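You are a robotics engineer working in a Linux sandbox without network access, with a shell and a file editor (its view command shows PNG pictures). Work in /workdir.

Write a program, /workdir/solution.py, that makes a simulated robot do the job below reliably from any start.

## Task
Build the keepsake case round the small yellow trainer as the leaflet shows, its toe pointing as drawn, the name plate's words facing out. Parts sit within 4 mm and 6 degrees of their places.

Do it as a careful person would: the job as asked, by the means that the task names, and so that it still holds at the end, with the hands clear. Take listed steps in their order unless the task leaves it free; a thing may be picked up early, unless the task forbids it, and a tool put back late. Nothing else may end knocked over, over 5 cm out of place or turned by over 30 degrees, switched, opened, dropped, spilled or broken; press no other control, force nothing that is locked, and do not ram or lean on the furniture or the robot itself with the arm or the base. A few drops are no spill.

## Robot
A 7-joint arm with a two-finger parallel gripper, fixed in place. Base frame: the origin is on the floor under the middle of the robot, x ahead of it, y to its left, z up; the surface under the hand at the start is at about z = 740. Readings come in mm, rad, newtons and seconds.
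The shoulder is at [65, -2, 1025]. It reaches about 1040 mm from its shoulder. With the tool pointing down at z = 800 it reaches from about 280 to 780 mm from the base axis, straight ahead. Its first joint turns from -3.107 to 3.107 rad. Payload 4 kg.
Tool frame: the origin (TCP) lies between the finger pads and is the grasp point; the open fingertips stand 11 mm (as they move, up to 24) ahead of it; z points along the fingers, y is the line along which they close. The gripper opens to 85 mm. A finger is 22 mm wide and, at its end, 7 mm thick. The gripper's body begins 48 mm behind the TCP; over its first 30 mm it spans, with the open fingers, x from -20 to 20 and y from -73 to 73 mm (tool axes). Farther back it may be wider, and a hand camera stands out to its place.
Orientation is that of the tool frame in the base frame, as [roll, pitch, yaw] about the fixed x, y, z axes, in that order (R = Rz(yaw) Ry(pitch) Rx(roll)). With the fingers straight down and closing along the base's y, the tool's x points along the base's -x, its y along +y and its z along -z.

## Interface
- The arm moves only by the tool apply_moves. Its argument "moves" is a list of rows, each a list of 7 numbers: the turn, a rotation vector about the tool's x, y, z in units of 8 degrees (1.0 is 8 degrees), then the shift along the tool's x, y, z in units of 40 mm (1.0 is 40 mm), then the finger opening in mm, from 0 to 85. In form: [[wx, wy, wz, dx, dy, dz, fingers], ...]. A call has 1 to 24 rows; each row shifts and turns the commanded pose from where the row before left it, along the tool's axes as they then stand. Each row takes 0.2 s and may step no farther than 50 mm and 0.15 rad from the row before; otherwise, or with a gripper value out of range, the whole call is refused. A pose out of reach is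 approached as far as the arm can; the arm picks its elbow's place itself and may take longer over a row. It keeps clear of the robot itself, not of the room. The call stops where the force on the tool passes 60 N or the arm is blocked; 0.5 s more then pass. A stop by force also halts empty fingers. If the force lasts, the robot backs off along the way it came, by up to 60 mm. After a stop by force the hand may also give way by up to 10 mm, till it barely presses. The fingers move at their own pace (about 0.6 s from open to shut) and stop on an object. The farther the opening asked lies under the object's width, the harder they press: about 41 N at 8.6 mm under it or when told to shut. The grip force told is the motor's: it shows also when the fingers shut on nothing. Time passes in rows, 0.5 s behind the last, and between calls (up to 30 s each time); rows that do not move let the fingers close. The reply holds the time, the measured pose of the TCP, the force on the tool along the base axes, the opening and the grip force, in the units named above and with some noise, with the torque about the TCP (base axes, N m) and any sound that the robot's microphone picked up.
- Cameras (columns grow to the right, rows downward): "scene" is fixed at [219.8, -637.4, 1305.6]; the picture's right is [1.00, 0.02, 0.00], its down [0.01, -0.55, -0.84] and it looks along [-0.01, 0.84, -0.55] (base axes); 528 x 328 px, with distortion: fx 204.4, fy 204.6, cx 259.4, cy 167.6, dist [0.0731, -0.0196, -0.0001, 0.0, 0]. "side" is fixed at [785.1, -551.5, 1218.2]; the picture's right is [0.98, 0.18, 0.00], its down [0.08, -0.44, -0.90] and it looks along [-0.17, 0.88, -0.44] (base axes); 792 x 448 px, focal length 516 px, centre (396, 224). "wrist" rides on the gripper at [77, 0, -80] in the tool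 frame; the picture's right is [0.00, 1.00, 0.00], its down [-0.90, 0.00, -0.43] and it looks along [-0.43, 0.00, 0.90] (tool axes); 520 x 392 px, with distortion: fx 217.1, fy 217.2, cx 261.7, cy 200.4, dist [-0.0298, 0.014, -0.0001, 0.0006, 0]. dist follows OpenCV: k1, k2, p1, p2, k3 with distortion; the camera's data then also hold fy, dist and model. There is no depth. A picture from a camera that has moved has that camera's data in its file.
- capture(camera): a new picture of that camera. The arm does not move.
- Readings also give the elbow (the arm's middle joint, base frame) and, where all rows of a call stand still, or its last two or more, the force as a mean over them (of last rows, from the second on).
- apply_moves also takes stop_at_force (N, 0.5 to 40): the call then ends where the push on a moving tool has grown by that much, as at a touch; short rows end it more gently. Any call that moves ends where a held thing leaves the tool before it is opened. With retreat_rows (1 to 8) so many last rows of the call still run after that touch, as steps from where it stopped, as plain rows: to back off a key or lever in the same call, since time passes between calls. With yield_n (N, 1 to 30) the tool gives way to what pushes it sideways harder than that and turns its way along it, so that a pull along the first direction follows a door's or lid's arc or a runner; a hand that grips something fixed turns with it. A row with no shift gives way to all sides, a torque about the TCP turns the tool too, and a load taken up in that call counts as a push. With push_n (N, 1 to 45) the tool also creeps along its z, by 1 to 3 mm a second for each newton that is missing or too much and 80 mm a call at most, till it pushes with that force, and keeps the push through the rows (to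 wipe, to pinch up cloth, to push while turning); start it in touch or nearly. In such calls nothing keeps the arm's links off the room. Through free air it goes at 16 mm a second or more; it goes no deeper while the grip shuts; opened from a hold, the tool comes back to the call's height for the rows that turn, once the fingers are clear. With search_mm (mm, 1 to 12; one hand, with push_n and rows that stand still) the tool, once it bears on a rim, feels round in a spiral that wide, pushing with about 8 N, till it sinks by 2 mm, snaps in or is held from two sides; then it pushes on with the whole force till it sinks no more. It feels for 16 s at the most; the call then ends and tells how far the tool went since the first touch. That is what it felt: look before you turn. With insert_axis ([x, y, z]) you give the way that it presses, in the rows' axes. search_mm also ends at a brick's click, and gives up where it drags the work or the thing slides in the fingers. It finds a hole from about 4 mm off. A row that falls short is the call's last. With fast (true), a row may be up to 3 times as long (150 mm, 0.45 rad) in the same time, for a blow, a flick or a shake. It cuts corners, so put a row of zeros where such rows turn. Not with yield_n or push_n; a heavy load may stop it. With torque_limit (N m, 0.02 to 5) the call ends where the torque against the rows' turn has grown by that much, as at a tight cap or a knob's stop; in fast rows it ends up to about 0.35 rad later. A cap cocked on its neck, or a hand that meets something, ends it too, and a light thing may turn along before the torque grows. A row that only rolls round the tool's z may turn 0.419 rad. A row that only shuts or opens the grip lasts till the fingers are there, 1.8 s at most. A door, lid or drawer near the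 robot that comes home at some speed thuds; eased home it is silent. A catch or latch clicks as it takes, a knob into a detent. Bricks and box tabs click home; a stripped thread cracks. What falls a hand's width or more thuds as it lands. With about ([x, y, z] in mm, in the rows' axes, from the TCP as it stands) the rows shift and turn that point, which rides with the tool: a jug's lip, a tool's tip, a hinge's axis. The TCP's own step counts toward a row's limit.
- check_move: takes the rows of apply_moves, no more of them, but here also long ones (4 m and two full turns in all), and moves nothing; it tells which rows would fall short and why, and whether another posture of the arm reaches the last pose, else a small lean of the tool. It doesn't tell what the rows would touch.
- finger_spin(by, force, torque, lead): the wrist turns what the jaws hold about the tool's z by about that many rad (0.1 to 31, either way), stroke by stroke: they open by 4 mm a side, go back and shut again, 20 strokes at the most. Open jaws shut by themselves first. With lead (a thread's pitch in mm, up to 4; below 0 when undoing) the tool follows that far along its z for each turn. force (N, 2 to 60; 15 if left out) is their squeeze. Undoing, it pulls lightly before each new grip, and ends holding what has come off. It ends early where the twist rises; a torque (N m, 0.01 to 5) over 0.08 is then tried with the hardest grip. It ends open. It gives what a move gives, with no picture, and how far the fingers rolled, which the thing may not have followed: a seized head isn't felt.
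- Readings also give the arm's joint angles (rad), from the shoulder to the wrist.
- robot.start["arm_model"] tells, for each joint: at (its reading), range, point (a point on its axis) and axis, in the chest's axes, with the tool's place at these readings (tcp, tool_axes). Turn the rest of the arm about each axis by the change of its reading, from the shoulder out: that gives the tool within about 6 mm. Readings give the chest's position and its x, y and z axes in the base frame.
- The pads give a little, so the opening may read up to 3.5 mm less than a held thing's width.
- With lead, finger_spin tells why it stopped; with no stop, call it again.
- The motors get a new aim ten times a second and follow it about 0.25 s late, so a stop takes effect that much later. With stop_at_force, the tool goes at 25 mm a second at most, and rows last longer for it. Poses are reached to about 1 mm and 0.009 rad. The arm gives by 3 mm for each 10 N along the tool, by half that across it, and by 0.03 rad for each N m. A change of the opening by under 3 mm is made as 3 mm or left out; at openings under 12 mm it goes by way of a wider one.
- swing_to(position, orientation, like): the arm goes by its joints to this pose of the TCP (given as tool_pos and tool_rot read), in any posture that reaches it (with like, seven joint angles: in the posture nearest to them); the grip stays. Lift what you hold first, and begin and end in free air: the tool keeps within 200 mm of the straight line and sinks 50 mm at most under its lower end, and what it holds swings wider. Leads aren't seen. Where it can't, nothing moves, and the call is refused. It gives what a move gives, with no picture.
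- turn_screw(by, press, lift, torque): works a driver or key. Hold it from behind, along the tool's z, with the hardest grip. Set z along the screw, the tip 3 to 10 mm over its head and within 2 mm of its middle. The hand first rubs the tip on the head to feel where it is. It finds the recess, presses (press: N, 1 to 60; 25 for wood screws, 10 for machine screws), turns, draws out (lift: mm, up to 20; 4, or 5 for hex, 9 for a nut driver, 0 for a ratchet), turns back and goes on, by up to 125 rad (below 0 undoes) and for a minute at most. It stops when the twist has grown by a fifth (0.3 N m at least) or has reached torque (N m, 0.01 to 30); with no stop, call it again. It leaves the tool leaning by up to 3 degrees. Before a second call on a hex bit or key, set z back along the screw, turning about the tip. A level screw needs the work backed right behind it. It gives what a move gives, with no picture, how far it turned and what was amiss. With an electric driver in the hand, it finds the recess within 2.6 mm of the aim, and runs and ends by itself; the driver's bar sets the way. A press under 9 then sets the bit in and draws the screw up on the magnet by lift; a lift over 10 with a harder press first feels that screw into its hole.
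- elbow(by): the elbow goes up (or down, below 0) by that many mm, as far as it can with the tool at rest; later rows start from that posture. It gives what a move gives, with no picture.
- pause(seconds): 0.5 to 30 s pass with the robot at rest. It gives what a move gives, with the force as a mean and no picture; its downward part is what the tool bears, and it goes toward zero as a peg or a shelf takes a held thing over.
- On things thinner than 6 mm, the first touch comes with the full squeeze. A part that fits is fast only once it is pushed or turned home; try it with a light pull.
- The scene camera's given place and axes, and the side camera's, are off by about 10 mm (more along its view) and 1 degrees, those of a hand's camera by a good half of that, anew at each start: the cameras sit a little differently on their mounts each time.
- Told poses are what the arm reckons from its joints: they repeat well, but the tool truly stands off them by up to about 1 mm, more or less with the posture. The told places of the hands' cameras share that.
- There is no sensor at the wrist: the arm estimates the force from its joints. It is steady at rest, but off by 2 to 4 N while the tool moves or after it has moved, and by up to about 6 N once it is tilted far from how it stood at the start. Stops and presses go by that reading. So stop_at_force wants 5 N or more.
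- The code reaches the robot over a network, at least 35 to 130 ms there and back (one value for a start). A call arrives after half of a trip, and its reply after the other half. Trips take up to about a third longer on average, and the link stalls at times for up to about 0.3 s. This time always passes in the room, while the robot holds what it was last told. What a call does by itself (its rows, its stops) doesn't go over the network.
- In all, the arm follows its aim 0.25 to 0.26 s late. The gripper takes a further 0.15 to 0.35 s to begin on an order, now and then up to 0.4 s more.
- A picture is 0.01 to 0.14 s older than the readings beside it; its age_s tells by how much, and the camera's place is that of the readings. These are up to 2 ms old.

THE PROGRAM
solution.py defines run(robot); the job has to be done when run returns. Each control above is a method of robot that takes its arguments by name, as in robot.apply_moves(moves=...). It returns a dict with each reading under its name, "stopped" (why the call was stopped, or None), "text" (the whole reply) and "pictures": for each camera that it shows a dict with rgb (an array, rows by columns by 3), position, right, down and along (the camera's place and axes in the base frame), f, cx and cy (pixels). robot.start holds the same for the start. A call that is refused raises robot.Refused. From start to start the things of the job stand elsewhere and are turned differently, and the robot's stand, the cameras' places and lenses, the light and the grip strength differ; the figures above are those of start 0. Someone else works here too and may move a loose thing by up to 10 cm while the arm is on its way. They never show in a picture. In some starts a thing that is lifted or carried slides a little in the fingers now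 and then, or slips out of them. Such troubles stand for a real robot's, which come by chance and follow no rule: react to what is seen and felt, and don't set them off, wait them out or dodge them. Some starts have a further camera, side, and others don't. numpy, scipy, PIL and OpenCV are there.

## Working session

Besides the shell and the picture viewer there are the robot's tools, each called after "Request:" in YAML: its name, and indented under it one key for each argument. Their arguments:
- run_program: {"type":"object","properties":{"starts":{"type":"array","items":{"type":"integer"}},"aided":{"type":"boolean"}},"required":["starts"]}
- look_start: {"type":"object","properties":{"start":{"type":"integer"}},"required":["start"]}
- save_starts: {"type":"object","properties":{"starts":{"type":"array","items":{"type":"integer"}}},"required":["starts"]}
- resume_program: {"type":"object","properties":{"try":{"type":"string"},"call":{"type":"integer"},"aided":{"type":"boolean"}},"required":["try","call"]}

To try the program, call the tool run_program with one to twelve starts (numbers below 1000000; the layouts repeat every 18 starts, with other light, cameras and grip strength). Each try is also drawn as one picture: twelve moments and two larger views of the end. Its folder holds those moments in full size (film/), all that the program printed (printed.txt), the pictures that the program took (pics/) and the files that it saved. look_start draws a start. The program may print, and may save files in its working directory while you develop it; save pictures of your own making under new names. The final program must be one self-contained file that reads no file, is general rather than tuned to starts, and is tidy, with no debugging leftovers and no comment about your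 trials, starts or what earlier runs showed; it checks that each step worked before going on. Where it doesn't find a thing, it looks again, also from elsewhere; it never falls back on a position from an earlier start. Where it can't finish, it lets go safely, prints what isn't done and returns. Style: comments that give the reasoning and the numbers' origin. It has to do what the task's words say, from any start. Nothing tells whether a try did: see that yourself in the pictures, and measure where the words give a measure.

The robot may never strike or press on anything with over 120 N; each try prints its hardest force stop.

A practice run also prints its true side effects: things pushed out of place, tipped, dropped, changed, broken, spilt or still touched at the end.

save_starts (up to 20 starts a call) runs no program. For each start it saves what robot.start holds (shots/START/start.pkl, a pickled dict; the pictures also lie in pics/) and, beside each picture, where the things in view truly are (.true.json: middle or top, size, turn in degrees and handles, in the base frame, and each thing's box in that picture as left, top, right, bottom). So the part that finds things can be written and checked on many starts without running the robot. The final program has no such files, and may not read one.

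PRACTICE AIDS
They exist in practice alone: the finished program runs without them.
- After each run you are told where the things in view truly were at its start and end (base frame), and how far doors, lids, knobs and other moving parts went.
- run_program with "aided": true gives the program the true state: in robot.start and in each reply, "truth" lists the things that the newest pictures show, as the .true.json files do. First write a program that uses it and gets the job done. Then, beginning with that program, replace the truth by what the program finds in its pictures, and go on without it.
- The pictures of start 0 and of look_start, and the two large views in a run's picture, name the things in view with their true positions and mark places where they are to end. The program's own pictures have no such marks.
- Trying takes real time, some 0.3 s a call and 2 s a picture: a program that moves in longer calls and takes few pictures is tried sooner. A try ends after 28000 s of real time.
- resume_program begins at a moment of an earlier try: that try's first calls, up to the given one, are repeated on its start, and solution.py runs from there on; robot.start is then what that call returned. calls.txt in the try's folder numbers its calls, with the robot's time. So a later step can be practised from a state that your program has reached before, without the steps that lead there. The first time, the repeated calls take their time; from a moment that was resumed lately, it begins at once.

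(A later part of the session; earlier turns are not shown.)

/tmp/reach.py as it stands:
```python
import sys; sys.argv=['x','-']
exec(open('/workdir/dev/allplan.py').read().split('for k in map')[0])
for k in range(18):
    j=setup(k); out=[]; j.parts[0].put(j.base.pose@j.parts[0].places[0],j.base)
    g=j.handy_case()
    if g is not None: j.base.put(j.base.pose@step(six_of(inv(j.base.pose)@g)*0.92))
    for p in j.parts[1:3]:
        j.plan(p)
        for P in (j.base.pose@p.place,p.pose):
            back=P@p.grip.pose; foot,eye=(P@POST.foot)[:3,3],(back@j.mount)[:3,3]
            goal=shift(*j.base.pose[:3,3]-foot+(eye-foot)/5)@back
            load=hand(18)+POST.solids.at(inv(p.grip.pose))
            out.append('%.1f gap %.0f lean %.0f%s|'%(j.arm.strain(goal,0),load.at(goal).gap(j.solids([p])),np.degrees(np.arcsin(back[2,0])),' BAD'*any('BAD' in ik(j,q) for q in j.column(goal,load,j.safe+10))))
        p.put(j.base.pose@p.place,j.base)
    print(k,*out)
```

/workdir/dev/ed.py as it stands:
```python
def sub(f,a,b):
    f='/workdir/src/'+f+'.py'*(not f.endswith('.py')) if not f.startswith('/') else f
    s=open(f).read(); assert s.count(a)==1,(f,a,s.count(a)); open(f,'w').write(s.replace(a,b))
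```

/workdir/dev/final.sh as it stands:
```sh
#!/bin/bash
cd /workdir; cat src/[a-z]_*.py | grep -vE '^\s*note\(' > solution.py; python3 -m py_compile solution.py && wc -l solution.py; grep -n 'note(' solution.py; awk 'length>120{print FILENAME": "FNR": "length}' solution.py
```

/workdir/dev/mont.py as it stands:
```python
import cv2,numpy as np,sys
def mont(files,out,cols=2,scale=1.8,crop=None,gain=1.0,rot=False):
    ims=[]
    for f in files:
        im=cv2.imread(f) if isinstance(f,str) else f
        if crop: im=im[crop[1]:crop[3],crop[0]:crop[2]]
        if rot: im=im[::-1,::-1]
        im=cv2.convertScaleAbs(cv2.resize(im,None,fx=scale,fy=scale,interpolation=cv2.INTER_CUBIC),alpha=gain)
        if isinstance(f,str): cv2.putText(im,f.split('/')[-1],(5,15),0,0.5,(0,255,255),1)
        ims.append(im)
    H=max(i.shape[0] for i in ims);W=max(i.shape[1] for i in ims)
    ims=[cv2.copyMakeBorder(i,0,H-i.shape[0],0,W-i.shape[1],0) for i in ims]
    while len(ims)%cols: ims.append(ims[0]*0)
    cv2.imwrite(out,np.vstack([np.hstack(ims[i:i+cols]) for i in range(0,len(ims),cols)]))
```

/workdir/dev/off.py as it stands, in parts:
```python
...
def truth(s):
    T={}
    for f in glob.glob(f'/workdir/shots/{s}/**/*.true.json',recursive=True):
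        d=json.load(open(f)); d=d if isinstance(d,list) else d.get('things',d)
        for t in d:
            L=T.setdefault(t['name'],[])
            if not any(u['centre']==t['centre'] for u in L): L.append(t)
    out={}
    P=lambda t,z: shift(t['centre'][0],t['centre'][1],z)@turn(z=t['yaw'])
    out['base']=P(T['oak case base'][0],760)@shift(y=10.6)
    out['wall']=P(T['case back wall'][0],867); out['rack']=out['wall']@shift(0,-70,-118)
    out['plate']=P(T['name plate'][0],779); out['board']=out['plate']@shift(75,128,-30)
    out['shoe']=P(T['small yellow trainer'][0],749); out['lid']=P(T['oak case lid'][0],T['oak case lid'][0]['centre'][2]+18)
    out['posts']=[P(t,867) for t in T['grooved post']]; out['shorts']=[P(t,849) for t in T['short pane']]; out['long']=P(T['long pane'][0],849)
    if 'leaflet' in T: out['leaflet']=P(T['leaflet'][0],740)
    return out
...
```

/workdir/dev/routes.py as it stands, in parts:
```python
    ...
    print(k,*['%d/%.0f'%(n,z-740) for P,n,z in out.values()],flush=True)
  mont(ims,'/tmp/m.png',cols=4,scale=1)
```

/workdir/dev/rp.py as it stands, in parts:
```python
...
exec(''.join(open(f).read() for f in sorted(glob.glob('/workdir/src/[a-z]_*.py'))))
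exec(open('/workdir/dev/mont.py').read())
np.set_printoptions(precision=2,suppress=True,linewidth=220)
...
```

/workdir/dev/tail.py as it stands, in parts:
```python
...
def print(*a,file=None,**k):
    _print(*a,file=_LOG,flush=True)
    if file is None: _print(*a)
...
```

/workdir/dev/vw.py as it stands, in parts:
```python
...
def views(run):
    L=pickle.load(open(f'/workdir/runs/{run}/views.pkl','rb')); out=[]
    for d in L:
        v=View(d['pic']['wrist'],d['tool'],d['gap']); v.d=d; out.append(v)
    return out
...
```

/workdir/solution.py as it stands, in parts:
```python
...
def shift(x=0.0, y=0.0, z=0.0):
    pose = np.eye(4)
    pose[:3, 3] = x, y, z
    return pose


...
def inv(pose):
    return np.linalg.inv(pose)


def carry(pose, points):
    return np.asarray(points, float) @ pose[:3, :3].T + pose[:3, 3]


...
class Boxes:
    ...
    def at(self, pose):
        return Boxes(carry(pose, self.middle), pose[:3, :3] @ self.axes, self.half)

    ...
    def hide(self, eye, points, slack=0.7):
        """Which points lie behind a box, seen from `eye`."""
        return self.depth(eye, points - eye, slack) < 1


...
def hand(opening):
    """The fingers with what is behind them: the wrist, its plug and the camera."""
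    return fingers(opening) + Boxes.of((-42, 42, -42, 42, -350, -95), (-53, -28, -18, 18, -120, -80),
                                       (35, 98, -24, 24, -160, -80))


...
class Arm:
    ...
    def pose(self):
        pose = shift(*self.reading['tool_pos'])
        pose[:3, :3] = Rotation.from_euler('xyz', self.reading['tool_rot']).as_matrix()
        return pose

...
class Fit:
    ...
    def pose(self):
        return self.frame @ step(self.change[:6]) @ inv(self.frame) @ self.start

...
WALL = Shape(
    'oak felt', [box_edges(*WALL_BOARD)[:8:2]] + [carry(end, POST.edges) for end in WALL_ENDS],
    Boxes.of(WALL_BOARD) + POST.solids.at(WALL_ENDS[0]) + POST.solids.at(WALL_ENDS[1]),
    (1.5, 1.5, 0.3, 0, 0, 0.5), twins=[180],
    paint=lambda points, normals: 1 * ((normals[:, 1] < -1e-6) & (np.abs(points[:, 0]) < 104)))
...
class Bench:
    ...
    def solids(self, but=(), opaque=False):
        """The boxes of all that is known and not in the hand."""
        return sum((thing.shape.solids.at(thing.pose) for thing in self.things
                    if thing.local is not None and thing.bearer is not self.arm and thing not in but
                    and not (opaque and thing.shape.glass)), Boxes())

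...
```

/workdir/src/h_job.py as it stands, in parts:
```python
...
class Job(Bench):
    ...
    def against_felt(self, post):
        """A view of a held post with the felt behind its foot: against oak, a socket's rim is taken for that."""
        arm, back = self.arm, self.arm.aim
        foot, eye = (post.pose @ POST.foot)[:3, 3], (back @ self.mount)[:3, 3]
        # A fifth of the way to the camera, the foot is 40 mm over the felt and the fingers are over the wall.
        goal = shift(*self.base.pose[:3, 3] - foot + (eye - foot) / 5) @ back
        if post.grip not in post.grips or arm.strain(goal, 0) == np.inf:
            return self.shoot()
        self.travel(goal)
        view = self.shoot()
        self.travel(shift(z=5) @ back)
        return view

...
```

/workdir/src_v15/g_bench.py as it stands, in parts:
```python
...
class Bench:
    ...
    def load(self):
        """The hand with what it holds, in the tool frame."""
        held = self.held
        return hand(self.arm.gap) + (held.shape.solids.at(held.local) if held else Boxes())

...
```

```bash
cd /workdir && cat > /tmp/v6.py <<'E'
exec(open('/workdir/dev/mont.py').read())
import pickle,cv2,numpy as np
ims=[]
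for r,ks in (('048_start6',(26,27,28)),('048_start5',(15,19,20))):
    V=pickle.load(open(f'/workdir/runs/{r}/views.pkl','rb'))
    for k in ks:
        im=V[k]['pic']['wrist']['rgb'][...,::-1].copy(); cv2.putText(im,f'{r} v{k}',(5,385),0,0.6,(0,255,255),2); ims.append(im)
        print(r,k,V[k]['tool'][:3,3].round(1),[(t['centre'],t['tilt']) for t in V[k]['truth'] if t['name']=='grooved post'])
mont(ims,'/tmp/m.png',cols=3,scale=1)
E
python3 /tmp/v6.py
```

```text
048_start6 26 [658.9 332.9 883.8] [([530.0, 147.0, 804.0], 0), ([663.0, 330.0, 820.0], 3)]
048_start6 27 [537.2 279.  919.5] [([530.0, 147.0, 804.0], 0), ([541.0, 276.0, 856.0], 3)]
048_start6 28 [536.3 279.4 918.8] [([530.0, 147.0, 804.0], 0), ([539.0, 277.0, 855.0], 1)]
048_start5 15 [456.2 342.9 913.8] [([455.0, 343.0, 856.0], 1), ([652.0, 148.0, 809.0], 0)]
048_start5 19 [399.9 438.4 883.6] [([591.0, 316.0, 804.0], 0), ([397.0, 440.0, 824.0], 4)]
048_start5 20 [481.4 326.3 917.4] [([591.0, 316.0, 804.0], 0), ([479.0, 328.0, 858.0], 4)]
```

View /tmp/m.png

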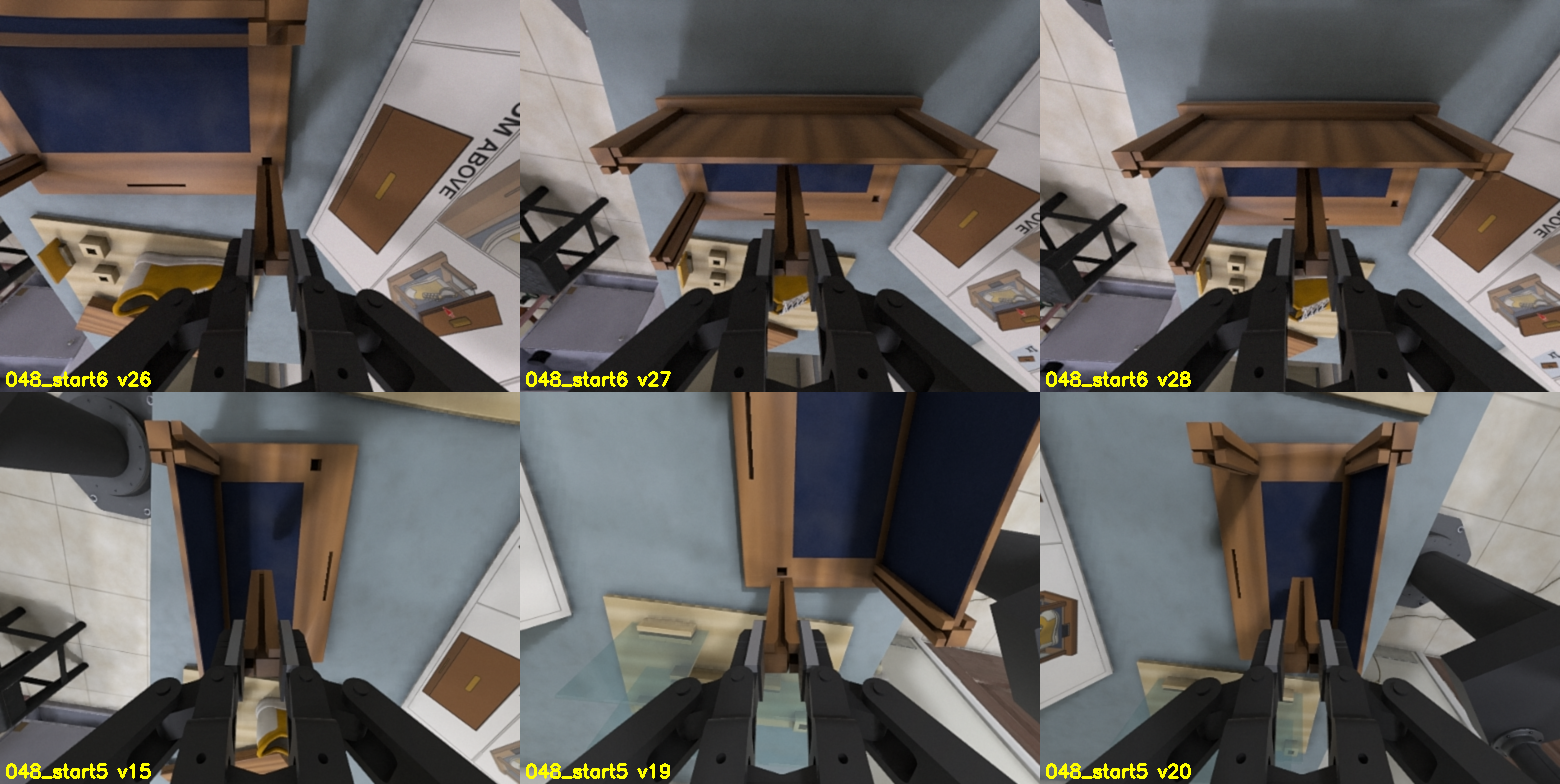

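```bash
cd /workdir && python3 - <<'E'
exec(open('/workdir/dev/ed.py').read())
sub('h_job','''        # A fifth of the way to the camera, the foot is 40 mm over the felt and the fingers are over the wall.
        goal = shift(*self.base.pose[:3, 3] - foot + (eye - foot) / 5) @ back
''','''        # The line of sight slants by up to 30 degrees; to the felt's front it passes over the wall from any side.
        # A fifth of the way to the camera, the foot is 40 mm up and the fingers are higher than the wall.
        goal = shift(*carry(self.base.pose, (0, -25, 0)) - foot + (eye - foot) / 5) @ back
''')
s=open('/tmp/reach.py').read()
s=s.replace("shift(*j.base.pose[:3,3]-foot","shift(*carry(j.base.pose,(0,-25,0))-foot")
s=s.replace("            load=hand(18)","            e=(goal@j.mount)[:3,3]; sh=(goal@inv(p.grip.pose)@shift(z=-102))[:3,3]+9*np.r_[(e-carry(j.base.pose,(0,-25,0)))[:2],0]/np.linalg.norm((e-carry(j.base.pose,(0,-25,0)))[:2]); W=WALL.solids.at(j.parts[0].pose); m=max([0]+[c for c in range(1,21) if not W.hide(e,sh[None],slack=-c)[0]]); out.append('sight %d'%m)\n            load=hand(18)")
open('/tmp/reach.py','w').write(s)
E
python3 /tmp/reach.py | cut -c1-200; bash dev/final.sh; cp solution.py dev/final_049.py; diff dev/final_046.py solution.py; python3 -m pyflakes solution.py 2>&1 | head
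```

```text
0 sight 20 0.0 gap 37 lean 0| sight 20 0.3 gap 37 lean 0| sight 20 0.0 gap 37 lean 0| sight 20 0.0 gap 37 lean 0|
1 sight 20 0.0 gap 37 lean 0| sight 20 0.2 gap 37 lean 0| sight 20 0.3 gap 37 lean 0| sight 20 0.2 gap 37 lean 0|
2 sight 20 0.1 gap 37 lean 0| sight 20 0.3 gap 37 lean 0| sight 11 0.4 gap 34 lean -10| sight 20 0.2 gap 34 lean -10|
3 sight 20 0.2 gap 39 lean 10| sight 20 0.1 gap 39 lean 10| sight 20 0.1 gap 37 lean 0| sight 20 0.1 gap 37 lean 0|
4 sight 20 0.1 gap 37 lean 0| sight 20 0.2 gap 37 lean 0| sight 11 0.4 gap 34 lean -10| sight 20 0.2 gap 34 lean -10|
5 sight 20 0.4 gap 37 lean 0| sight 20 0.3 gap 37 lean 0| sight 20 0.2 gap 37 lean 0| sight 20 0.0 gap 37 lean 0|
6 sight 20 0.1 gap 37 lean 0| sight 20 0.2 gap 37 lean 0| sight 11 0.4 gap 34 lean -10| sight 20 0.2 gap 34 lean -10|
7 sight 20 0.1 gap 39 lean 10| sight 20 0.3 gap 39 lean 10| sight 20 0.1 gap 37 lean 0| sight 20 0.0 gap 37 lean 0|
8 sight 20 0.1 gap 37 lean 0| sight 20 0.2 gap 37 lean 0| sight 20 1.1 gap 37 lean 0| sight 20 0.2 gap 37 lean 0|
9 sight 20 0.3 gap 37 lean 0| sight 20 0.0 gap 37 lean 0| sight 20 0.0 gap 37 lean 0| sight 20 0.0 gap 37 lean 0|
10 sight 20 0.0 gap 37 lean 0| sight 20 0.3 gap 37 lean 0| sight 20 0.0 gap 37 lean 0| sight 20 0.0 gap 37 lean 0|
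11 sight 20 0.0 gap 37 lean 0| sight 20 0.3 gap 37 lean 0| sight 20 0.3 gap 37 lean 0| sight 20 0.3 gap 37 lean 0|
12 sight 20 0.0 gap 37 lean 0| sight 20 0.3 gap 37 lean 0| sight 20 0.3 gap 37 lean 0| sight 20 0.3 gap 37 lean 0|
13 sight 20 0.3 gap 37 lean 0| sight 20 0.3 gap 37 lean 0| sight 20 0.0 gap 37 lean 0| sight 20 0.3 gap 37 lean 0|
14 sight 20 0.1 gap 37 lean 0| sight 20 0.2 gap 37 lean 0| sight 20 0.4 gap 37 lean 0| sight 20 0.2 gap 37 lean 0|
15 sight 20 0.1 gap 37 lean 0| sight 20 0.3 gap 37 lean 0| sight 20 0.1 gap 37 lean 0| sight 20 0.0 gap 37 lean 0|
16 sight 20 0.2 gap 37 lean 0| sight 20 0.4 gap 37 lean 0| sight 20 0.1 gap 37 lean 0| sight 20 0.2 gap 37 lean 0|
17 sight 20 0.0 gap 37 lean 0| sight 20 0.3 gap 37 lean 0| sight 20 0.0 gap 37 lean 0| sight 20 0.0 gap 37 lean 0|
2216 solution.py
844a845
>         self.balked = []                # the grips (poses of the tool) that were blocked where it now lies
1693a1695,1696
>         # Where the hand was blocked once it will be so again; 10 is about what setting a part down once more costs.
>         costs += sum(10 * alike(part.pose @ [grip.taking[0] for grip in grips], pose) for pose in part.balked)
1889a1893,1894
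>             if stopped and part.astray:
>                 part.balked.append(way[0])
1891a1897
>         part.balked.clear()
1905a1912,1925
>     def against_felt(self, post):
>         """A view of a held post with the felt behind its foot: against oak, a socket's rim is taken for that."""
>         arm, back = self.arm, self.arm.aim
>         foot, eye = (post.pose @ POST.foot)[:3, 3], (back @ self.mount)[:3, 3]
>         # The line of sight slants by up to 30 degrees; to the felt's front it passes over the wall from any side.
>         # A fifth of the way to the camera, the foot is 40 mm up and the fingers are higher than the wall.
>         goal = shift(*carry(self.base.pose, (0, -25, 0)) - foot + (eye - foot) / 5) @ back
>         if post.grip not in post.grips or arm.strain(goal, 0) == np.inf:
>             return self.shoot()
>         self.travel(goal)
>         view = self.shoot()
>         self.travel(shift(z=5) @ back)
>         return view
> 
1911,1912c1931,1932
<         view, shape = self.shoot(), part.shape
<         pads = view.tool @ shift(z=fingertip(part.grip.width) - 11)
---
>         shape, view = part.shape, self.against_felt(part) if part.shape is POST else self.shoot()
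>         before, pads = view.tool @ part.local, view.tool @ shift(z=fingertip(part.grip.width) - 11)
1914c1934
<         fit = Fit(shape.edges, shape.solids, part.pose, Boxes(), [view], self.mount, pads,
---
>         fit = Fit(shape.edges, shape.solids, before, Boxes(), [view], self.mount, pads,
1916,1917c1936,1937
<         pose = pads @ step(fit.change[:6] * (1, 0, 1, 0, 1, 0)) @ inv(pads) @ part.pose
<         moved = six_of(inv(part.pose @ shape.foot) @ pose @ shape.foot)
---
>         pose = pads @ step(fit.change[:6] * (1, 0, 1, 0, 1, 0)) @ inv(pads) @ before
>         moved = six_of(inv(before @ shape.foot) @ pose @ shape.foot)
1920c1940
<             part.put(pose, self.arm)
---
>             part.local = inv(view.tool) @ pose
2026c2046,2047
<         # opening, where there is only rim, tells by how much.
---
>         # opening, where there is only rim, tells by how much. A post may have turned between the pads,
>         # so only across them is it sure to be beside.
2028c2049,2050
<         slide = self.feel_down(part, place, entry, (0, -6), entry + most + 4) - entry
---
>         beside = 6 * (inv(place) @ self.arm.aim)[:2, 1] if part.shape is POST else (0, -6)
>         slide = self.feel_down(part, place, entry, beside, entry + most + 4) - entry
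2029a2052,2054
>         # If it was home, the same way in is the best one.
>         if height - slide < home and self.feel_down(part, place, entry, (0, 0), entry + 4) < home:
>             return
2126c2151
<     def build_in(self, part, attempts=7):
---
>     def build_in(self, part, attempts=12):
python3.13: No module named pyflakes
```

```bash
cd /workdir; cmp solution.py dev/final_049.py && echo same; wc -l solution.py; python3 -m py_compile solution.py && echo ok; cat dev/check.py; ls
```

```text
same
2216 solution.py
ok
import numpy as np
# base, wall, left post, right post, trainer, panes (2), long pane, plate, lid: x, y, z, yaw (true, at the end)
E={133:[(594,327,750,-112),(650,304,804,-112),(601,447,804,-112),(515,238,804,-22),(605,323,797,-112),(647,428,810,-22),(562,219,810,-22),(558,342,810,68),(534,352,767,-112),(604,323,870,68)],
134:[(571,263,750,71),(514,283,804,71),(571,144,804,71),(646,357,804,161),(562,266,797,70),(524,161,810,-19),(598,374,810,-19),(609,250,810,71),(633,242,767,71),(562,267,870,-110)],
135:[(434,272,750,-132),(479,232,804,-132),(480,383,804,-132),(329,215,804,-42),(443,266,797,-132),(518,349,810,-42),(366,182,810,-42),(404,298,810,48),(385,316,767,-132),(443,266,870,48)],
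136:[(515,301,750,-152),(544,248,804,-152),(597,389,804,-152),(397,283,804,-63),(520,294,797,-152),(620,346,810,118),(421,240,810,118),(497,336,810,28),(484,359,767,-152),(521,293,870,28)],
137:[(336,259,750,46),(292,301,804,46),(286,150,804,46),(443,313,804,135),(328,265,797,46),(250,185,810,-44),(407,348,810,-44),(365,232,810,46),(384,213,767,46),(329,267,870,-134)],
138:[(500,302,750,48),(455,342,804,48),(454,191,804,49),(605,360,804,138),(493,309,797,48),(417,224,810,-42),(568,393,810,-42),(530,276,810,48),(550,258,767,48),(492,308,870,48)],
139:[(461,404,750,-51),(508,442,804,-51),(359,467,804,-51),(502,292,804,39),(471,412,797,-51),(398,498,810,39),(540,324,810,39),(431,379,810,129),(410,363,767,-51),(470,411,870,-51)],
140:[(487,189,750,40),(448,235,804,40),(425,86,804,40),(599,231,804,130),(480,197,797,40),(393,125,810,-50),(566,270,810,-50),(512,159,810,40),(529,139,767,40),(480,196,870,-140)],
141:[(414,327,750,-114),(469,302,804,-114),(424,446,804,-113),(332,240,804,-23),(423,323,797,-114),(470,426,810,-24),(378,219,810,-24),(378,343,810,66),(354,354,767,-114),(424,322,870,-114)]}
W=[(0,50,804,0,360),(-113,-50,804,0,360),(113,-50,804,90,360),(0,0,797,0,360),(-113,0,810,90,180),(113,0,810,90,180),(0,-50,810,0,180),(0,-76.25,767,0,360),(0,0,870,0,180)]
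for k,L in E.items():
    b=L[0]; a=np.radians(b[3]); R=np.array([[np.cos(a),-np.sin(a)],[np.sin(a),np.cos(a)]]); o=b[:2]+R@(0,10.6)
    d=[np.linalg.norm(np.r_[(np.array(p[:2])-o)@R-w[:2],p[2]-w[2]]) for p,w in zip(L[1:],W)]
    y=[abs((p[3]-b[3]-w[3]+w[4]/2)%w[4]-w[4]/2) for p,w in zip(L[1:],W)]
    print(k,np.round(d,1),'worst turn',max(y))
__pycache__
dev
pics
runs
shots
solution.py
src
src_v1
src_v10
src_v11
src_v12
src_v13
src_v14
src_v15
src_v2
src_v3
src_v4
src_v5
src_v6
src_v7
src_v8
src_v9
start0
summary.txt
```

```bash
cd /workdir; ls -la --time-style=full-iso runs | tail -20; nproc
```

```text
drwxr-xr-x   4 agent agent  4096 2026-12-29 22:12:56.825686773 +0000 046_start132
drwxr-xr-x   4 agent agent  4096 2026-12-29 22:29:33.561642010 +0000 046_start133
drwxr-xr-x   4 agent agent  4096 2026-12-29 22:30:50.133638571 +0000 046_start134
drwxr-xr-x   4 agent agent  4096 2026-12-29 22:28:28.117644949 +0000 046_start135
drwxr-xr-x   4 agent agent  4096 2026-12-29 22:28:36.481644574 +0000 046_start136
drwxr-xr-x   4 agent agent  4096 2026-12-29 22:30:10.869640335 +0000 046_start137
drwxr-xr-x   4 agent agent  4096 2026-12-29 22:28:22.585645198 +0000 046_start138
drwxr-xr-x   4 agent agent  4096 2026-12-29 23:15:39.277517805 +0000 046_start139
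drwxr-xr-x   4 agent agent  4096 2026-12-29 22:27:17.721648111 +0000 046_start140
drwxr-xr-x   4 agent agent  4096 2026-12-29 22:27:21.097647959 +0000 046_start141
drwxr-xr-x   4 agent agent  4096 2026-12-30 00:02:59.757390242 +0000 047_start139
drwxr-xr-x   4 agent agent  4096 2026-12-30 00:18:38.581348081 +0000 047_start2
drwxr-xr-x   4 agent agent  4096 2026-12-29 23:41:18.381448686 +0000 047_start5
drwxr-xr-x   4 agent agent  4096 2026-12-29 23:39:49.417452681 +0000 047_start51
drwxr-xr-x   4 agent agent  4096 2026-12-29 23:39:40.449453084 +0000 047_start6
drwxr-xr-x   4 agent agent  4096 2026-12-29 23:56:44.813407081 +0000 047_start9
drwxr-xr-x   4 agent agent  4096 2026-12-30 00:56:42.417245516 +0000 048_start5
drwxr-xr-x   4 agent agent  4096 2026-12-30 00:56:02.369247315 +0000 048_start51
drwxr-xr-x   4 agent agent  4096 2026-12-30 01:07:45.465215739 +0000 048_start6
drwxr-xr-x   4 agent agent  4096 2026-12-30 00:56:06.189247143 +0000 048_start9
2
```

Request:
run_program:
  starts: [142,143,144,145,146,147,148,149,150,151]
  aided: false

```text
start 142: the program ran to its end; ended at 970 s after 442 calls; force stops 0; side effects: none; picture: runs/049_start142/film.png
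truly, at the start (base frame, mm): oak case base middle [526.0, 241.0, 750.0], turned -101.0 degrees; case back wall middle [306.0, 513.0, 809.0], turned 54.0 degrees; grooved post middle [634.0, 83.0, 809.0], turned -45.0 degrees; grooved post middle [677.0, 40.0, 809.0], turned -45.0 degrees; small yellow trainer middle [748.0, 153.0, 785.0], turned 45.0 degrees; short pane middle [377.0, 376.0, 799.0], turned 54.0 degrees; short pane middle [459.0, 490.0, 799.0], turned 54.0 degrees; long pane middle [361.0, 474.0, 799.0], turned 54.0 degrees; name plate middle [618.0, 24.0, 764.0], turned -45.0 degrees; oak case lid middle [890.0, -6.0, 767.0], turned 151.0 degrees; case lid board middle [762.0, 62.0, 752.0], turned -45.0 degrees; leaflet middle [756.0, 476.0, 873.0], turned -44.0 degrees; pane rack middle [362.0, 473.0, 753.0], turned -36.0 degrees
truly, at the end (base frame, mm): oak case base middle [526.0, 241.0, 750.0], turned -101.0 degrees; case back wall middle [586.0, 230.0, 804.0], turned -101.0 degrees; grooved post middle [508.0, 359.0, 804.0], turned -100.0 degrees; grooved post middle [467.0, 137.0, 804.0], turned -10.0 degrees; small yellow trainer middle [538.0, 239.0, 797.0], turned -101.0 degrees; short pane middle [558.0, 350.0, 810.0], turned -11.0 degrees; short pane middle [516.0, 128.0, 810.0], turned -10.0 degrees; long pane middle [487.0, 247.0, 810.0], turned 79.0 degrees; name plate middle [461.0, 252.0, 767.0], turned -101.0 degrees; oak case lid middle [537.0, 239.0, 870.0], turned -100.0 degrees; pane rack middle [362.0, 473.0, 753.0], turned -36.0 degrees; leaflet middle [756.0, 476.0, 873.0], turned -44.0 degrees; case lid board middle [762.0, 62.0, 752.0], turned -45.0 degrees
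Trouble with the right post: the right post slipped out of the fingers.
Trouble with the name plate: the name plate is not seen in its place.
The case is built.

start 143: the program ran to its end; ended at 646 s after 296 calls; force stops 0; side effects: none; picture: runs/049_start143/film.png
truly, at the start (base frame, mm): oak case base middle [425.0, 230.0, 750.0], turned -138.0 degrees; case back wall middle [226.0, 471.0, 809.0], turned 39.0 degrees; grooved post middle [566.0, 23.0, 809.0], turned -50.0 degrees; grooved post middle [605.0, -23.0, 809.0], turned -50.0 degrees; small yellow trainer middle [685.0, 83.0, 785.0], turned 40.0 degrees; short pane middle [259.0, 320.0, 799.0], turned 39.0 degrees; short pane middle [367.0, 408.0, 799.0], turned 39.0 degrees; long pane middle [269.0, 418.0, 799.0], turned 39.0 degrees; name plate middle [545.0, -34.0, 764.0], turned -50.0 degrees; oak case lid middle [758.0, -118.0, 767.0], turned 46.0 degrees; case lid board middle [691.0, -9.0, 752.0], turned -50.0 degrees; leaflet middle [686.0, 423.0, 873.0], turned -42.0 degrees
truly, at the end (base frame, mm): oak case base middle [425.0, 230.0, 750.0], turned -138.0 degrees; case back wall middle [465.0, 185.0, 804.0], turned -138.0 degrees; grooved post middle [483.0, 335.0, 804.0], turned -138.0 degrees; grooved post middle [314.0, 185.0, 804.0], turned -48.0 degrees; small yellow trainer middle [432.0, 223.0, 797.0], turned -139.0 degrees; short pane middle [517.0, 298.0, 810.0], turned -49.0 degrees; short pane middle [348.0, 147.0, 810.0], turned -48.0 degrees; long pane middle [399.0, 259.0, 810.0], turned 42.0 degrees; name plate middle [381.0, 279.0, 767.0], turned -139.0 degrees; oak case lid middle [432.0, 222.0, 870.0], turned 42.0 degrees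; pane rack middle [270.0, 417.0, 753.0], turned -51.0 degrees; leaflet middle [686.0, 423.0, 873.0], turned -42.0 degrees; case lid board middle [691.0, -9.0, 752.0], turned -50.0 degrees
The case is built.

start 144: the program ran to its end; ended at 666 s after 325 calls; force stops 0; side effects: none; picture: runs/049_start144/film.png
truly, at the start (base frame, mm): oak case base middle [534.0, 333.0, 750.0], turned -147.0 degrees; case back wall middle [300.0, 584.0, 809.0], turned 48.0 degrees; grooved post middle [664.0, 127.0, 809.0], turned -46.0 degrees; grooved post middle [706.0, 84.0, 809.0], turned -46.0 degrees; small yellow trainer middle [780.0, 195.0, 785.0], turned 44.0 degrees; short pane middle [356.0, 440.0, 799.0], turned 48.0 degrees; short pane middle [449.0, 544.0, 799.0], turned 48.0 degrees; long pane middle [350.0, 539.0, 799.0], turned 48.0 degrees; name plate middle [647.0, 69.0, 764.0], turned -46.0 degrees; oak case lid middle [804.0, 0.0, 766.0], turned -135.0 degrees
truly, at the end (base frame, mm): oak case base middle [510.0, 316.0, 750.0], turned -148.0 degrees; case back wall middle [542.0, 265.0, 804.0], turned -148.0 degrees; grooved post middle [584.0, 410.0, 805.0], turned -147.0 degrees; grooved post middle [393.0, 289.0, 805.0], turned -57.0 degrees; small yellow trainer middle [514.0, 310.0, 797.0], turned -149.0 degrees; short pane middle [611.0, 368.0, 810.0], turned 123.0 degrees; short pane middle [420.0, 247.0, 810.0], turned 123.0 degrees; long pane middle [488.0, 349.0, 810.0], turned 32.0 degrees; name plate middle [475.0, 372.0, 767.0], turned -148.0 degrees; oak case lid middle [515.0, 307.0, 870.0], turned -147.0 degrees; pane rack middle [352.0, 538.0, 753.0], turned -42.0 degrees; case lid board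 middle [791.0, 104.0, 752.0], turned -46.0 degrees; leaflet middle [822.0, 495.0, 873.0], turned -35.0 degrees
The case is built.

start 145: the program ran to its end; ended at 606 s after 301 calls; force stops 0; side effects: none; picture: runs/049_start145/film.png
truly, at the start (base frame, mm): oak case base middle [448.0, 219.0, 750.0], turned 22.0 degrees; case back wall middle [228.0, 447.0, 809.0], turned 49.0 degrees; grooved post middle [543.0, -5.0, 809.0], turned -37.0 degrees; grooved post middle [591.0, -41.0, 809.0], turned -37.0 degrees; small yellow trainer middle [646.0, 81.0, 785.0], turned 53.0 degrees; short pane middle [286.0, 303.0, 799.0], turned 49.0 degrees; short pane middle [378.0, 408.0, 799.0], turned 49.0 degrees; long pane middle [279.0, 402.0, 799.0], turned 49.0 degrees; name plate middle [535.0, -65.0, 764.0], turned -37.0 degrees; oak case lid middle [805.0, -52.0, 767.0], turned 11.0 degrees; case lid board middle [672.0, -8.0, 752.0], turned -37.0 degrees
truly, at the end (base frame, mm): oak case base middle [448.0, 219.0, 750.0], turned 22.0 degrees; case back wall middle [425.0, 275.0, 804.0], turned 22.0 degrees; grooved post middle [358.0, 140.0, 804.0], turned 22.0 degrees; grooved post middle [567.0, 224.0, 804.0], turned 112.0 degrees; small yellow trainer middle [444.0, 228.0, 797.0], turned 22.0 degrees; short pane middle [339.0, 187.0, 810.0], turned 112.0 degrees; short pane middle [549.0, 270.0, 810.0], turned 112.0 degrees; long pane middle [462.0, 183.0, 810.0], turned 22.0 degrees; name plate middle [473.0, 158.0, 767.0], turned 22.0 degrees; oak case lid middle [443.0, 229.0, 870.0], turned 22.0 degrees; leaflet middle [665.0, 410.0, 873.0], turned -47.0 degrees; pane rack middle [281.0, 400.0, 753.0],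 turned -41.0 degrees; case lid board middle [672.0, -8.0, 752.0], turned -37.0 degrees
The case is built.

start 146: the program ran to its end; ended at 672 s after 312 calls; force stops 0; side effects: none; picture: runs/049_start146/film.png
truly, at the start (base frame, mm): oak case base middle [589.0, 336.0, 750.0], turned 56.0 degrees; case back wall middle [369.0, 552.0, 809.0], turned 41.0 degrees; grooved post middle [669.0, 122.0, 809.0], turned -46.0 degrees; grooved post middle [710.0, 78.0, 809.0], turned -46.0 degrees; small yellow trainer middle [784.0, 189.0, 785.0], turned 44.0 degrees; short pane middle [405.0, 402.0, 799.0], turned 41.0 degrees; short pane middle [512.0, 493.0, 799.0], turned 41.0 degrees; long pane middle [413.0, 501.0, 799.0], turned 41.0 degrees; name plate middle [651.0, 64.0, 764.0], turned -46.0 degrees; oak case lid middle [915.0, 26.0, 767.0], turned 82.0 degrees
truly, at the end (base frame, mm): oak case base middle [569.0, 307.0, 750.0], turned 71.0 degrees; case back wall middle [512.0, 327.0, 804.0], turned 71.0 degrees; grooved post middle [570.0, 187.0, 804.0], turned 71.0 degrees; grooved post middle [643.0, 401.0, 804.0], turned 160.0 degrees; small yellow trainer middle [559.0, 311.0, 797.0], turned 71.0 degrees; short pane middle [522.0, 204.0, 810.0], turned -19.0 degrees; short pane middle [595.0, 418.0, 810.0], turned -19.0 degrees; long pane middle [606.0, 294.0, 810.0], turned 71.0 degrees; name plate middle [631.0, 286.0, 767.0], turned 71.0 degrees; oak case lid middle [560.0, 311.0, 870.0], turned 71.0 degrees; pane rack middle [414.0, 499.0, 753.0], turned -49.0 degrees; leaflet middle [766.0, 529.0, 873.0], turned -45.0 degrees; case lid board middle [795.0, 97.0, 752.0], turned -46.0 degrees
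The case is built.

start 147: the program ran to its end; ended at 695 s after 341 calls; force stops 0; side effects: none; picture: runs/049_start147/film.png
truly, at the start (base frame, mm): oak case base middle [609.0, 335.0, 750.0], turned -133.0 degrees; case back wall middle [354.0, 511.0, 809.0], turned 58.0 degrees; grooved post middle [687.0, 67.0, 809.0], turned -36.0 degrees; grooved post middle [736.0, 32.0, 809.0], turned -36.0 degrees; small yellow trainer middle [789.0, 154.0, 785.0], turned 54.0 degrees; short pane middle [435.0, 379.0, 799.0], turned 58.0 degrees; short pane middle [509.0, 498.0, 799.0], turned 58.0 degrees; long pane middle [412.0, 475.0, 799.0], turned 58.0 degrees; name plate middle [680.0, 7.0, 764.0], turned -36.0 degrees; oak case lid middle [915.0, 2.0, 767.0], turned -156.0 degrees; pane rack middle [414.0, 474.0, 753.0], turned -32.0 degrees; case lid board middle [816.0, 67.0, 752.0], turned -36.0 degrees
truly, at the end (base frame, mm): oak case base middle [582.0, 320.0, 750.0], turned -115.0 degrees; case back wall middle [637.0, 295.0, 805.0], turned -115.0 degrees; grooved post middle [592.0, 439.0, 805.0], turned -114.0 degrees; grooved post middle [499.0, 234.0, 805.0], turned -25.0 degrees; small yellow trainer middle [591.0, 316.0, 797.0], turned -115.0 degrees; short pane middle [638.0, 419.0, 810.0], turned -24.0 degrees; short pane middle [544.0, 214.0, 810.0], turned -25.0 degrees; long pane middle [546.0, 336.0, 810.0], turned 65.0 degrees; name plate middle [523.0, 347.0, 767.0], turned -114.0 degrees; oak case lid middle [591.0, 316.0, 870.0], turned -115.0 degrees; pane rack middle [414.0, 474.0, 753.0], turned -32.0 degrees; leaflet middle [873.0, 459.0, 873.0], turned -50.0 degrees; case lid board middle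 [816.0, 67.0, 752.0], turned -36.0 degrees
Trouble with the left pane: the left pane slipped out of the fingers.
The case is built.

start 148: the program ran to its end; ended at 668 s after 327 calls; force stops 0; side effects: none; picture: runs/049_start148/film.png
truly, at the start (base frame, mm): oak case base middle [568.0, 385.0, 750.0], turned 44.0 degrees; case back wall middle [358.0, 606.0, 809.0], turned 42.0 degrees; grooved post middle [643.0, 194.0, 809.0], turned -38.0 degrees; grooved post middle [690.0, 158.0, 809.0], turned -38.0 degrees; small yellow trainer middle [747.0, 278.0, 785.0], turned 52.0 degrees; short pane middle [399.0, 457.0, 799.0], turned 42.0 degrees; short pane middle [503.0, 551.0, 799.0], turned 42.0 degrees; long pane middle [404.0, 556.0, 799.0], turned 42.0 degrees; name plate middle [634.0, 134.0, 764.0], turned -38.0 degrees; oak case lid middle [822.0, 73.0, 765.0], turned -138.0 degrees
truly, at the end (base frame, mm): oak case base middle [538.0, 362.0, 750.0], turned 67.0 degrees; case back wall middle [483.0, 386.0, 804.0], turned 67.0 degrees; grooved post middle [531.0, 243.0, 804.0], turned 67.0 degrees; grooved post middle [618.0, 451.0, 804.0], turned 156.0 degrees; small yellow trainer middle [531.0, 364.0, 797.0], turned 67.0 degrees; short pane middle [485.0, 262.0, 810.0], turned -23.0 degrees; short pane middle [573.0, 471.0, 810.0], turned -23.0 degrees; long pane middle [574.0, 347.0, 810.0], turned 67.0 degrees; name plate middle [599.0, 337.0, 767.0], turned 67.0 degrees; oak case lid middle [528.0, 365.0, 870.0], turned -113.0 degrees; pane rack middle [405.0, 555.0, 753.0], turned -48.0 degrees; leaflet middle [758.0, 636.0, 873.0], turned -43.0 degrees; case lid board middle [772.0, 190.0,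 752.0], turned -38.0 degrees
The case is built.

start 149: the program ran to its end; ended at 728 s after 333 calls; force stops 0; side effects: none; picture: runs/049_start149/film.png
truly, at the start (base frame, mm): oak case base middle [474.0, 343.0, 750.0], turned 147.0 degrees; case back wall middle [258.0, 625.0, 809.0], turned 50.0 degrees; grooved post middle [608.0, 188.0, 809.0], turned -42.0 degrees; grooved post middle [652.0, 148.0, 809.0], turned -42.0 degrees; small yellow trainer middle [718.0, 263.0, 785.0], turned 48.0 degrees; short pane middle [318.0, 482.0, 799.0], turned 50.0 degrees; short pane middle [408.0, 589.0, 799.0], turned 50.0 degrees; long pane middle [310.0, 581.0, 799.0], turned 50.0 degrees; name plate middle [594.0, 129.0, 764.0], turned -42.0 degrees; oak case lid middle [806.0, 49.0, 767.0], turned -100.0 degrees; pane rack middle [311.0, 580.0, 753.0], turned -40.0 degrees
truly, at the end (base frame, mm): oak case base middle [475.0, 344.0, 750.0], turned 147.0 degrees; case back wall middle [442.0, 293.0, 804.0], turned 147.0 degrees; grooved post middle [591.0, 316.0, 805.0], turned 148.0 degrees; grooved post middle [401.0, 438.0, 805.0], turned -122.0 degrees; small yellow trainer middle [469.0, 334.0, 797.0], turned 147.0 degrees; short pane middle [564.0, 273.0, 810.0], turned 57.0 degrees; short pane middle [374.0, 395.0, 810.0], turned 57.0 degrees; long pane middle [495.0, 377.0, 810.0], turned -33.0 degrees; name plate middle [510.0, 399.0, 767.0], turned 147.0 degrees; oak case lid middle [470.0, 335.0, 870.0], turned -33.0 degrees; case lid board middle [736.0, 173.0, 752.0], turned -42.0 degrees; pane rack middle [311.0, 580.0, 753.0], turned -40.0 degrees; leaflet middle [707.0, 617.0, 873.0], turned -41.0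 degrees
Trouble with the lid: the lid slipped out of the fingers.
The case is built.

start 150: the program ran to its end; ended at 640 s after 290 calls; force stops 0; side effects: none; picture: runs/049_start150/film.png
truly, at the start (base frame, mm): oak case base middle [563.0, 262.0, 750.0], turned 55.0 degrees; case back wall middle [317.0, 520.0, 809.0], turned 45.0 degrees; grooved post middle [632.0, 79.0, 809.0], turned -45.0 degrees; grooved post middle [674.0, 37.0, 809.0], turned -45.0 degrees; small yellow trainer middle [745.0, 149.0, 785.0], turned 45.0 degrees; short pane middle [367.0, 373.0, 799.0], turned 45.0 degrees; short pane middle [465.0, 473.0, 799.0], turned 45.0 degrees; long pane middle [366.0, 472.0, 799.0], turned 45.0 degrees; name plate middle [615.0, 20.0, 764.0], turned -45.0 degrees; oak case lid middle [837.0, -66.0, 765.0], turned 18.0 degrees; pane rack middle [367.0, 471.0, 753.0], turned -45.0 degrees; leaflet middle [715.0, 533.0, 873.0], turned -49.0 degrees
truly, at the end (base frame, mm): oak case base middle [563.0, 262.0, 750.0], turned 55.0 degrees; case back wall middle [514.0, 297.0, 804.0], turned 55.0 degrees; grooved post middle [530.0, 147.0, 804.0], turned 55.0 degrees; grooved post middle [661.0, 332.0, 804.0], turned 143.0 degrees; small yellow trainer middle [553.0, 268.0, 797.0], turned 54.0 degrees; short pane middle [489.0, 177.0, 810.0], turned -35.0 degrees; short pane middle [619.0, 361.0, 810.0], turned -35.0 degrees; long pane middle [595.0, 240.0, 810.0], turned 55.0 degrees; name plate middle [617.0, 224.0, 767.0], turned 55.0 degrees; oak case lid middle [554.0, 268.0, 870.0], turned 55.0 degrees; pane rack middle [367.0, 471.0, 753.0], turned -45.0 degrees; leaflet middle [715.0, 533.0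, 873.0], turned -49.0 degrees; case lid board middle [759.0, 58.0, 752.0], turned -45.0 degrees
The case is built.

start 151: the program ran to its end; ended at 630 s after 306 calls; force stops 0; side effects: none; picture: runs/049_start151/film.png
truly, at the start (base frame, mm): oak case base middle [597.0, 330.0, 750.0], turned -135.0 degrees; case back wall middle [353.0, 561.0, 809.0], turned 44.0 degrees; grooved post middle [650.0, 114.0, 809.0], turned -49.0 degrees; grooved post middle [690.0, 69.0, 809.0], turned -49.0 degrees; small yellow trainer middle [769.0, 176.0, 785.0], turned 41.0 degrees; short pane middle [398.0, 413.0, 799.0], turned 44.0 degrees; short pane middle [499.0, 510.0, 799.0], turned 44.0 degrees; long pane middle [400.0, 512.0, 799.0], turned 44.0 degrees; name plate middle [630.0, 57.0, 764.0], turned -49.0 degrees; oak case lid middle [817.0, 36.0, 767.0], turned 41.0 degrees; case lid board middle [776.0, 84.0, 752.0], turned -49.0 degrees
truly, at the end (base frame, mm): oak case base middle [595.0, 328.0, 750.0], turned -112.0 degrees; case back wall middle [651.0, 305.0, 804.0], turned -112.0 degrees; grooved post middle [601.0, 447.0, 804.0], turned -112.0 degrees; grooved post middle [516.0, 238.0, 804.0], turned -22.0 degrees; small yellow trainer middle [607.0, 323.0, 797.0], turned -111.0 degrees; short pane middle [647.0, 429.0, 810.0], turned -22.0 degrees; short pane middle [563.0, 220.0, 810.0], turned -22.0 degrees; long pane middle [559.0, 343.0, 810.0], turned 68.0 degrees; name plate middle [534.0, 352.0, 767.0], turned -112.0 degrees; oak case lid middle [604.0, 323.0, 870.0], turned 68.0 degrees; pane rack middle [402.0, 511.0, 753.0], turned -46.0 degrees; leaflet middle [834.0, 507.0, 873.0], turned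 -42.0 degrees; case lid board middle [776.0, 84.0, 752.0], turned -49.0 degrees
The case is built.
```

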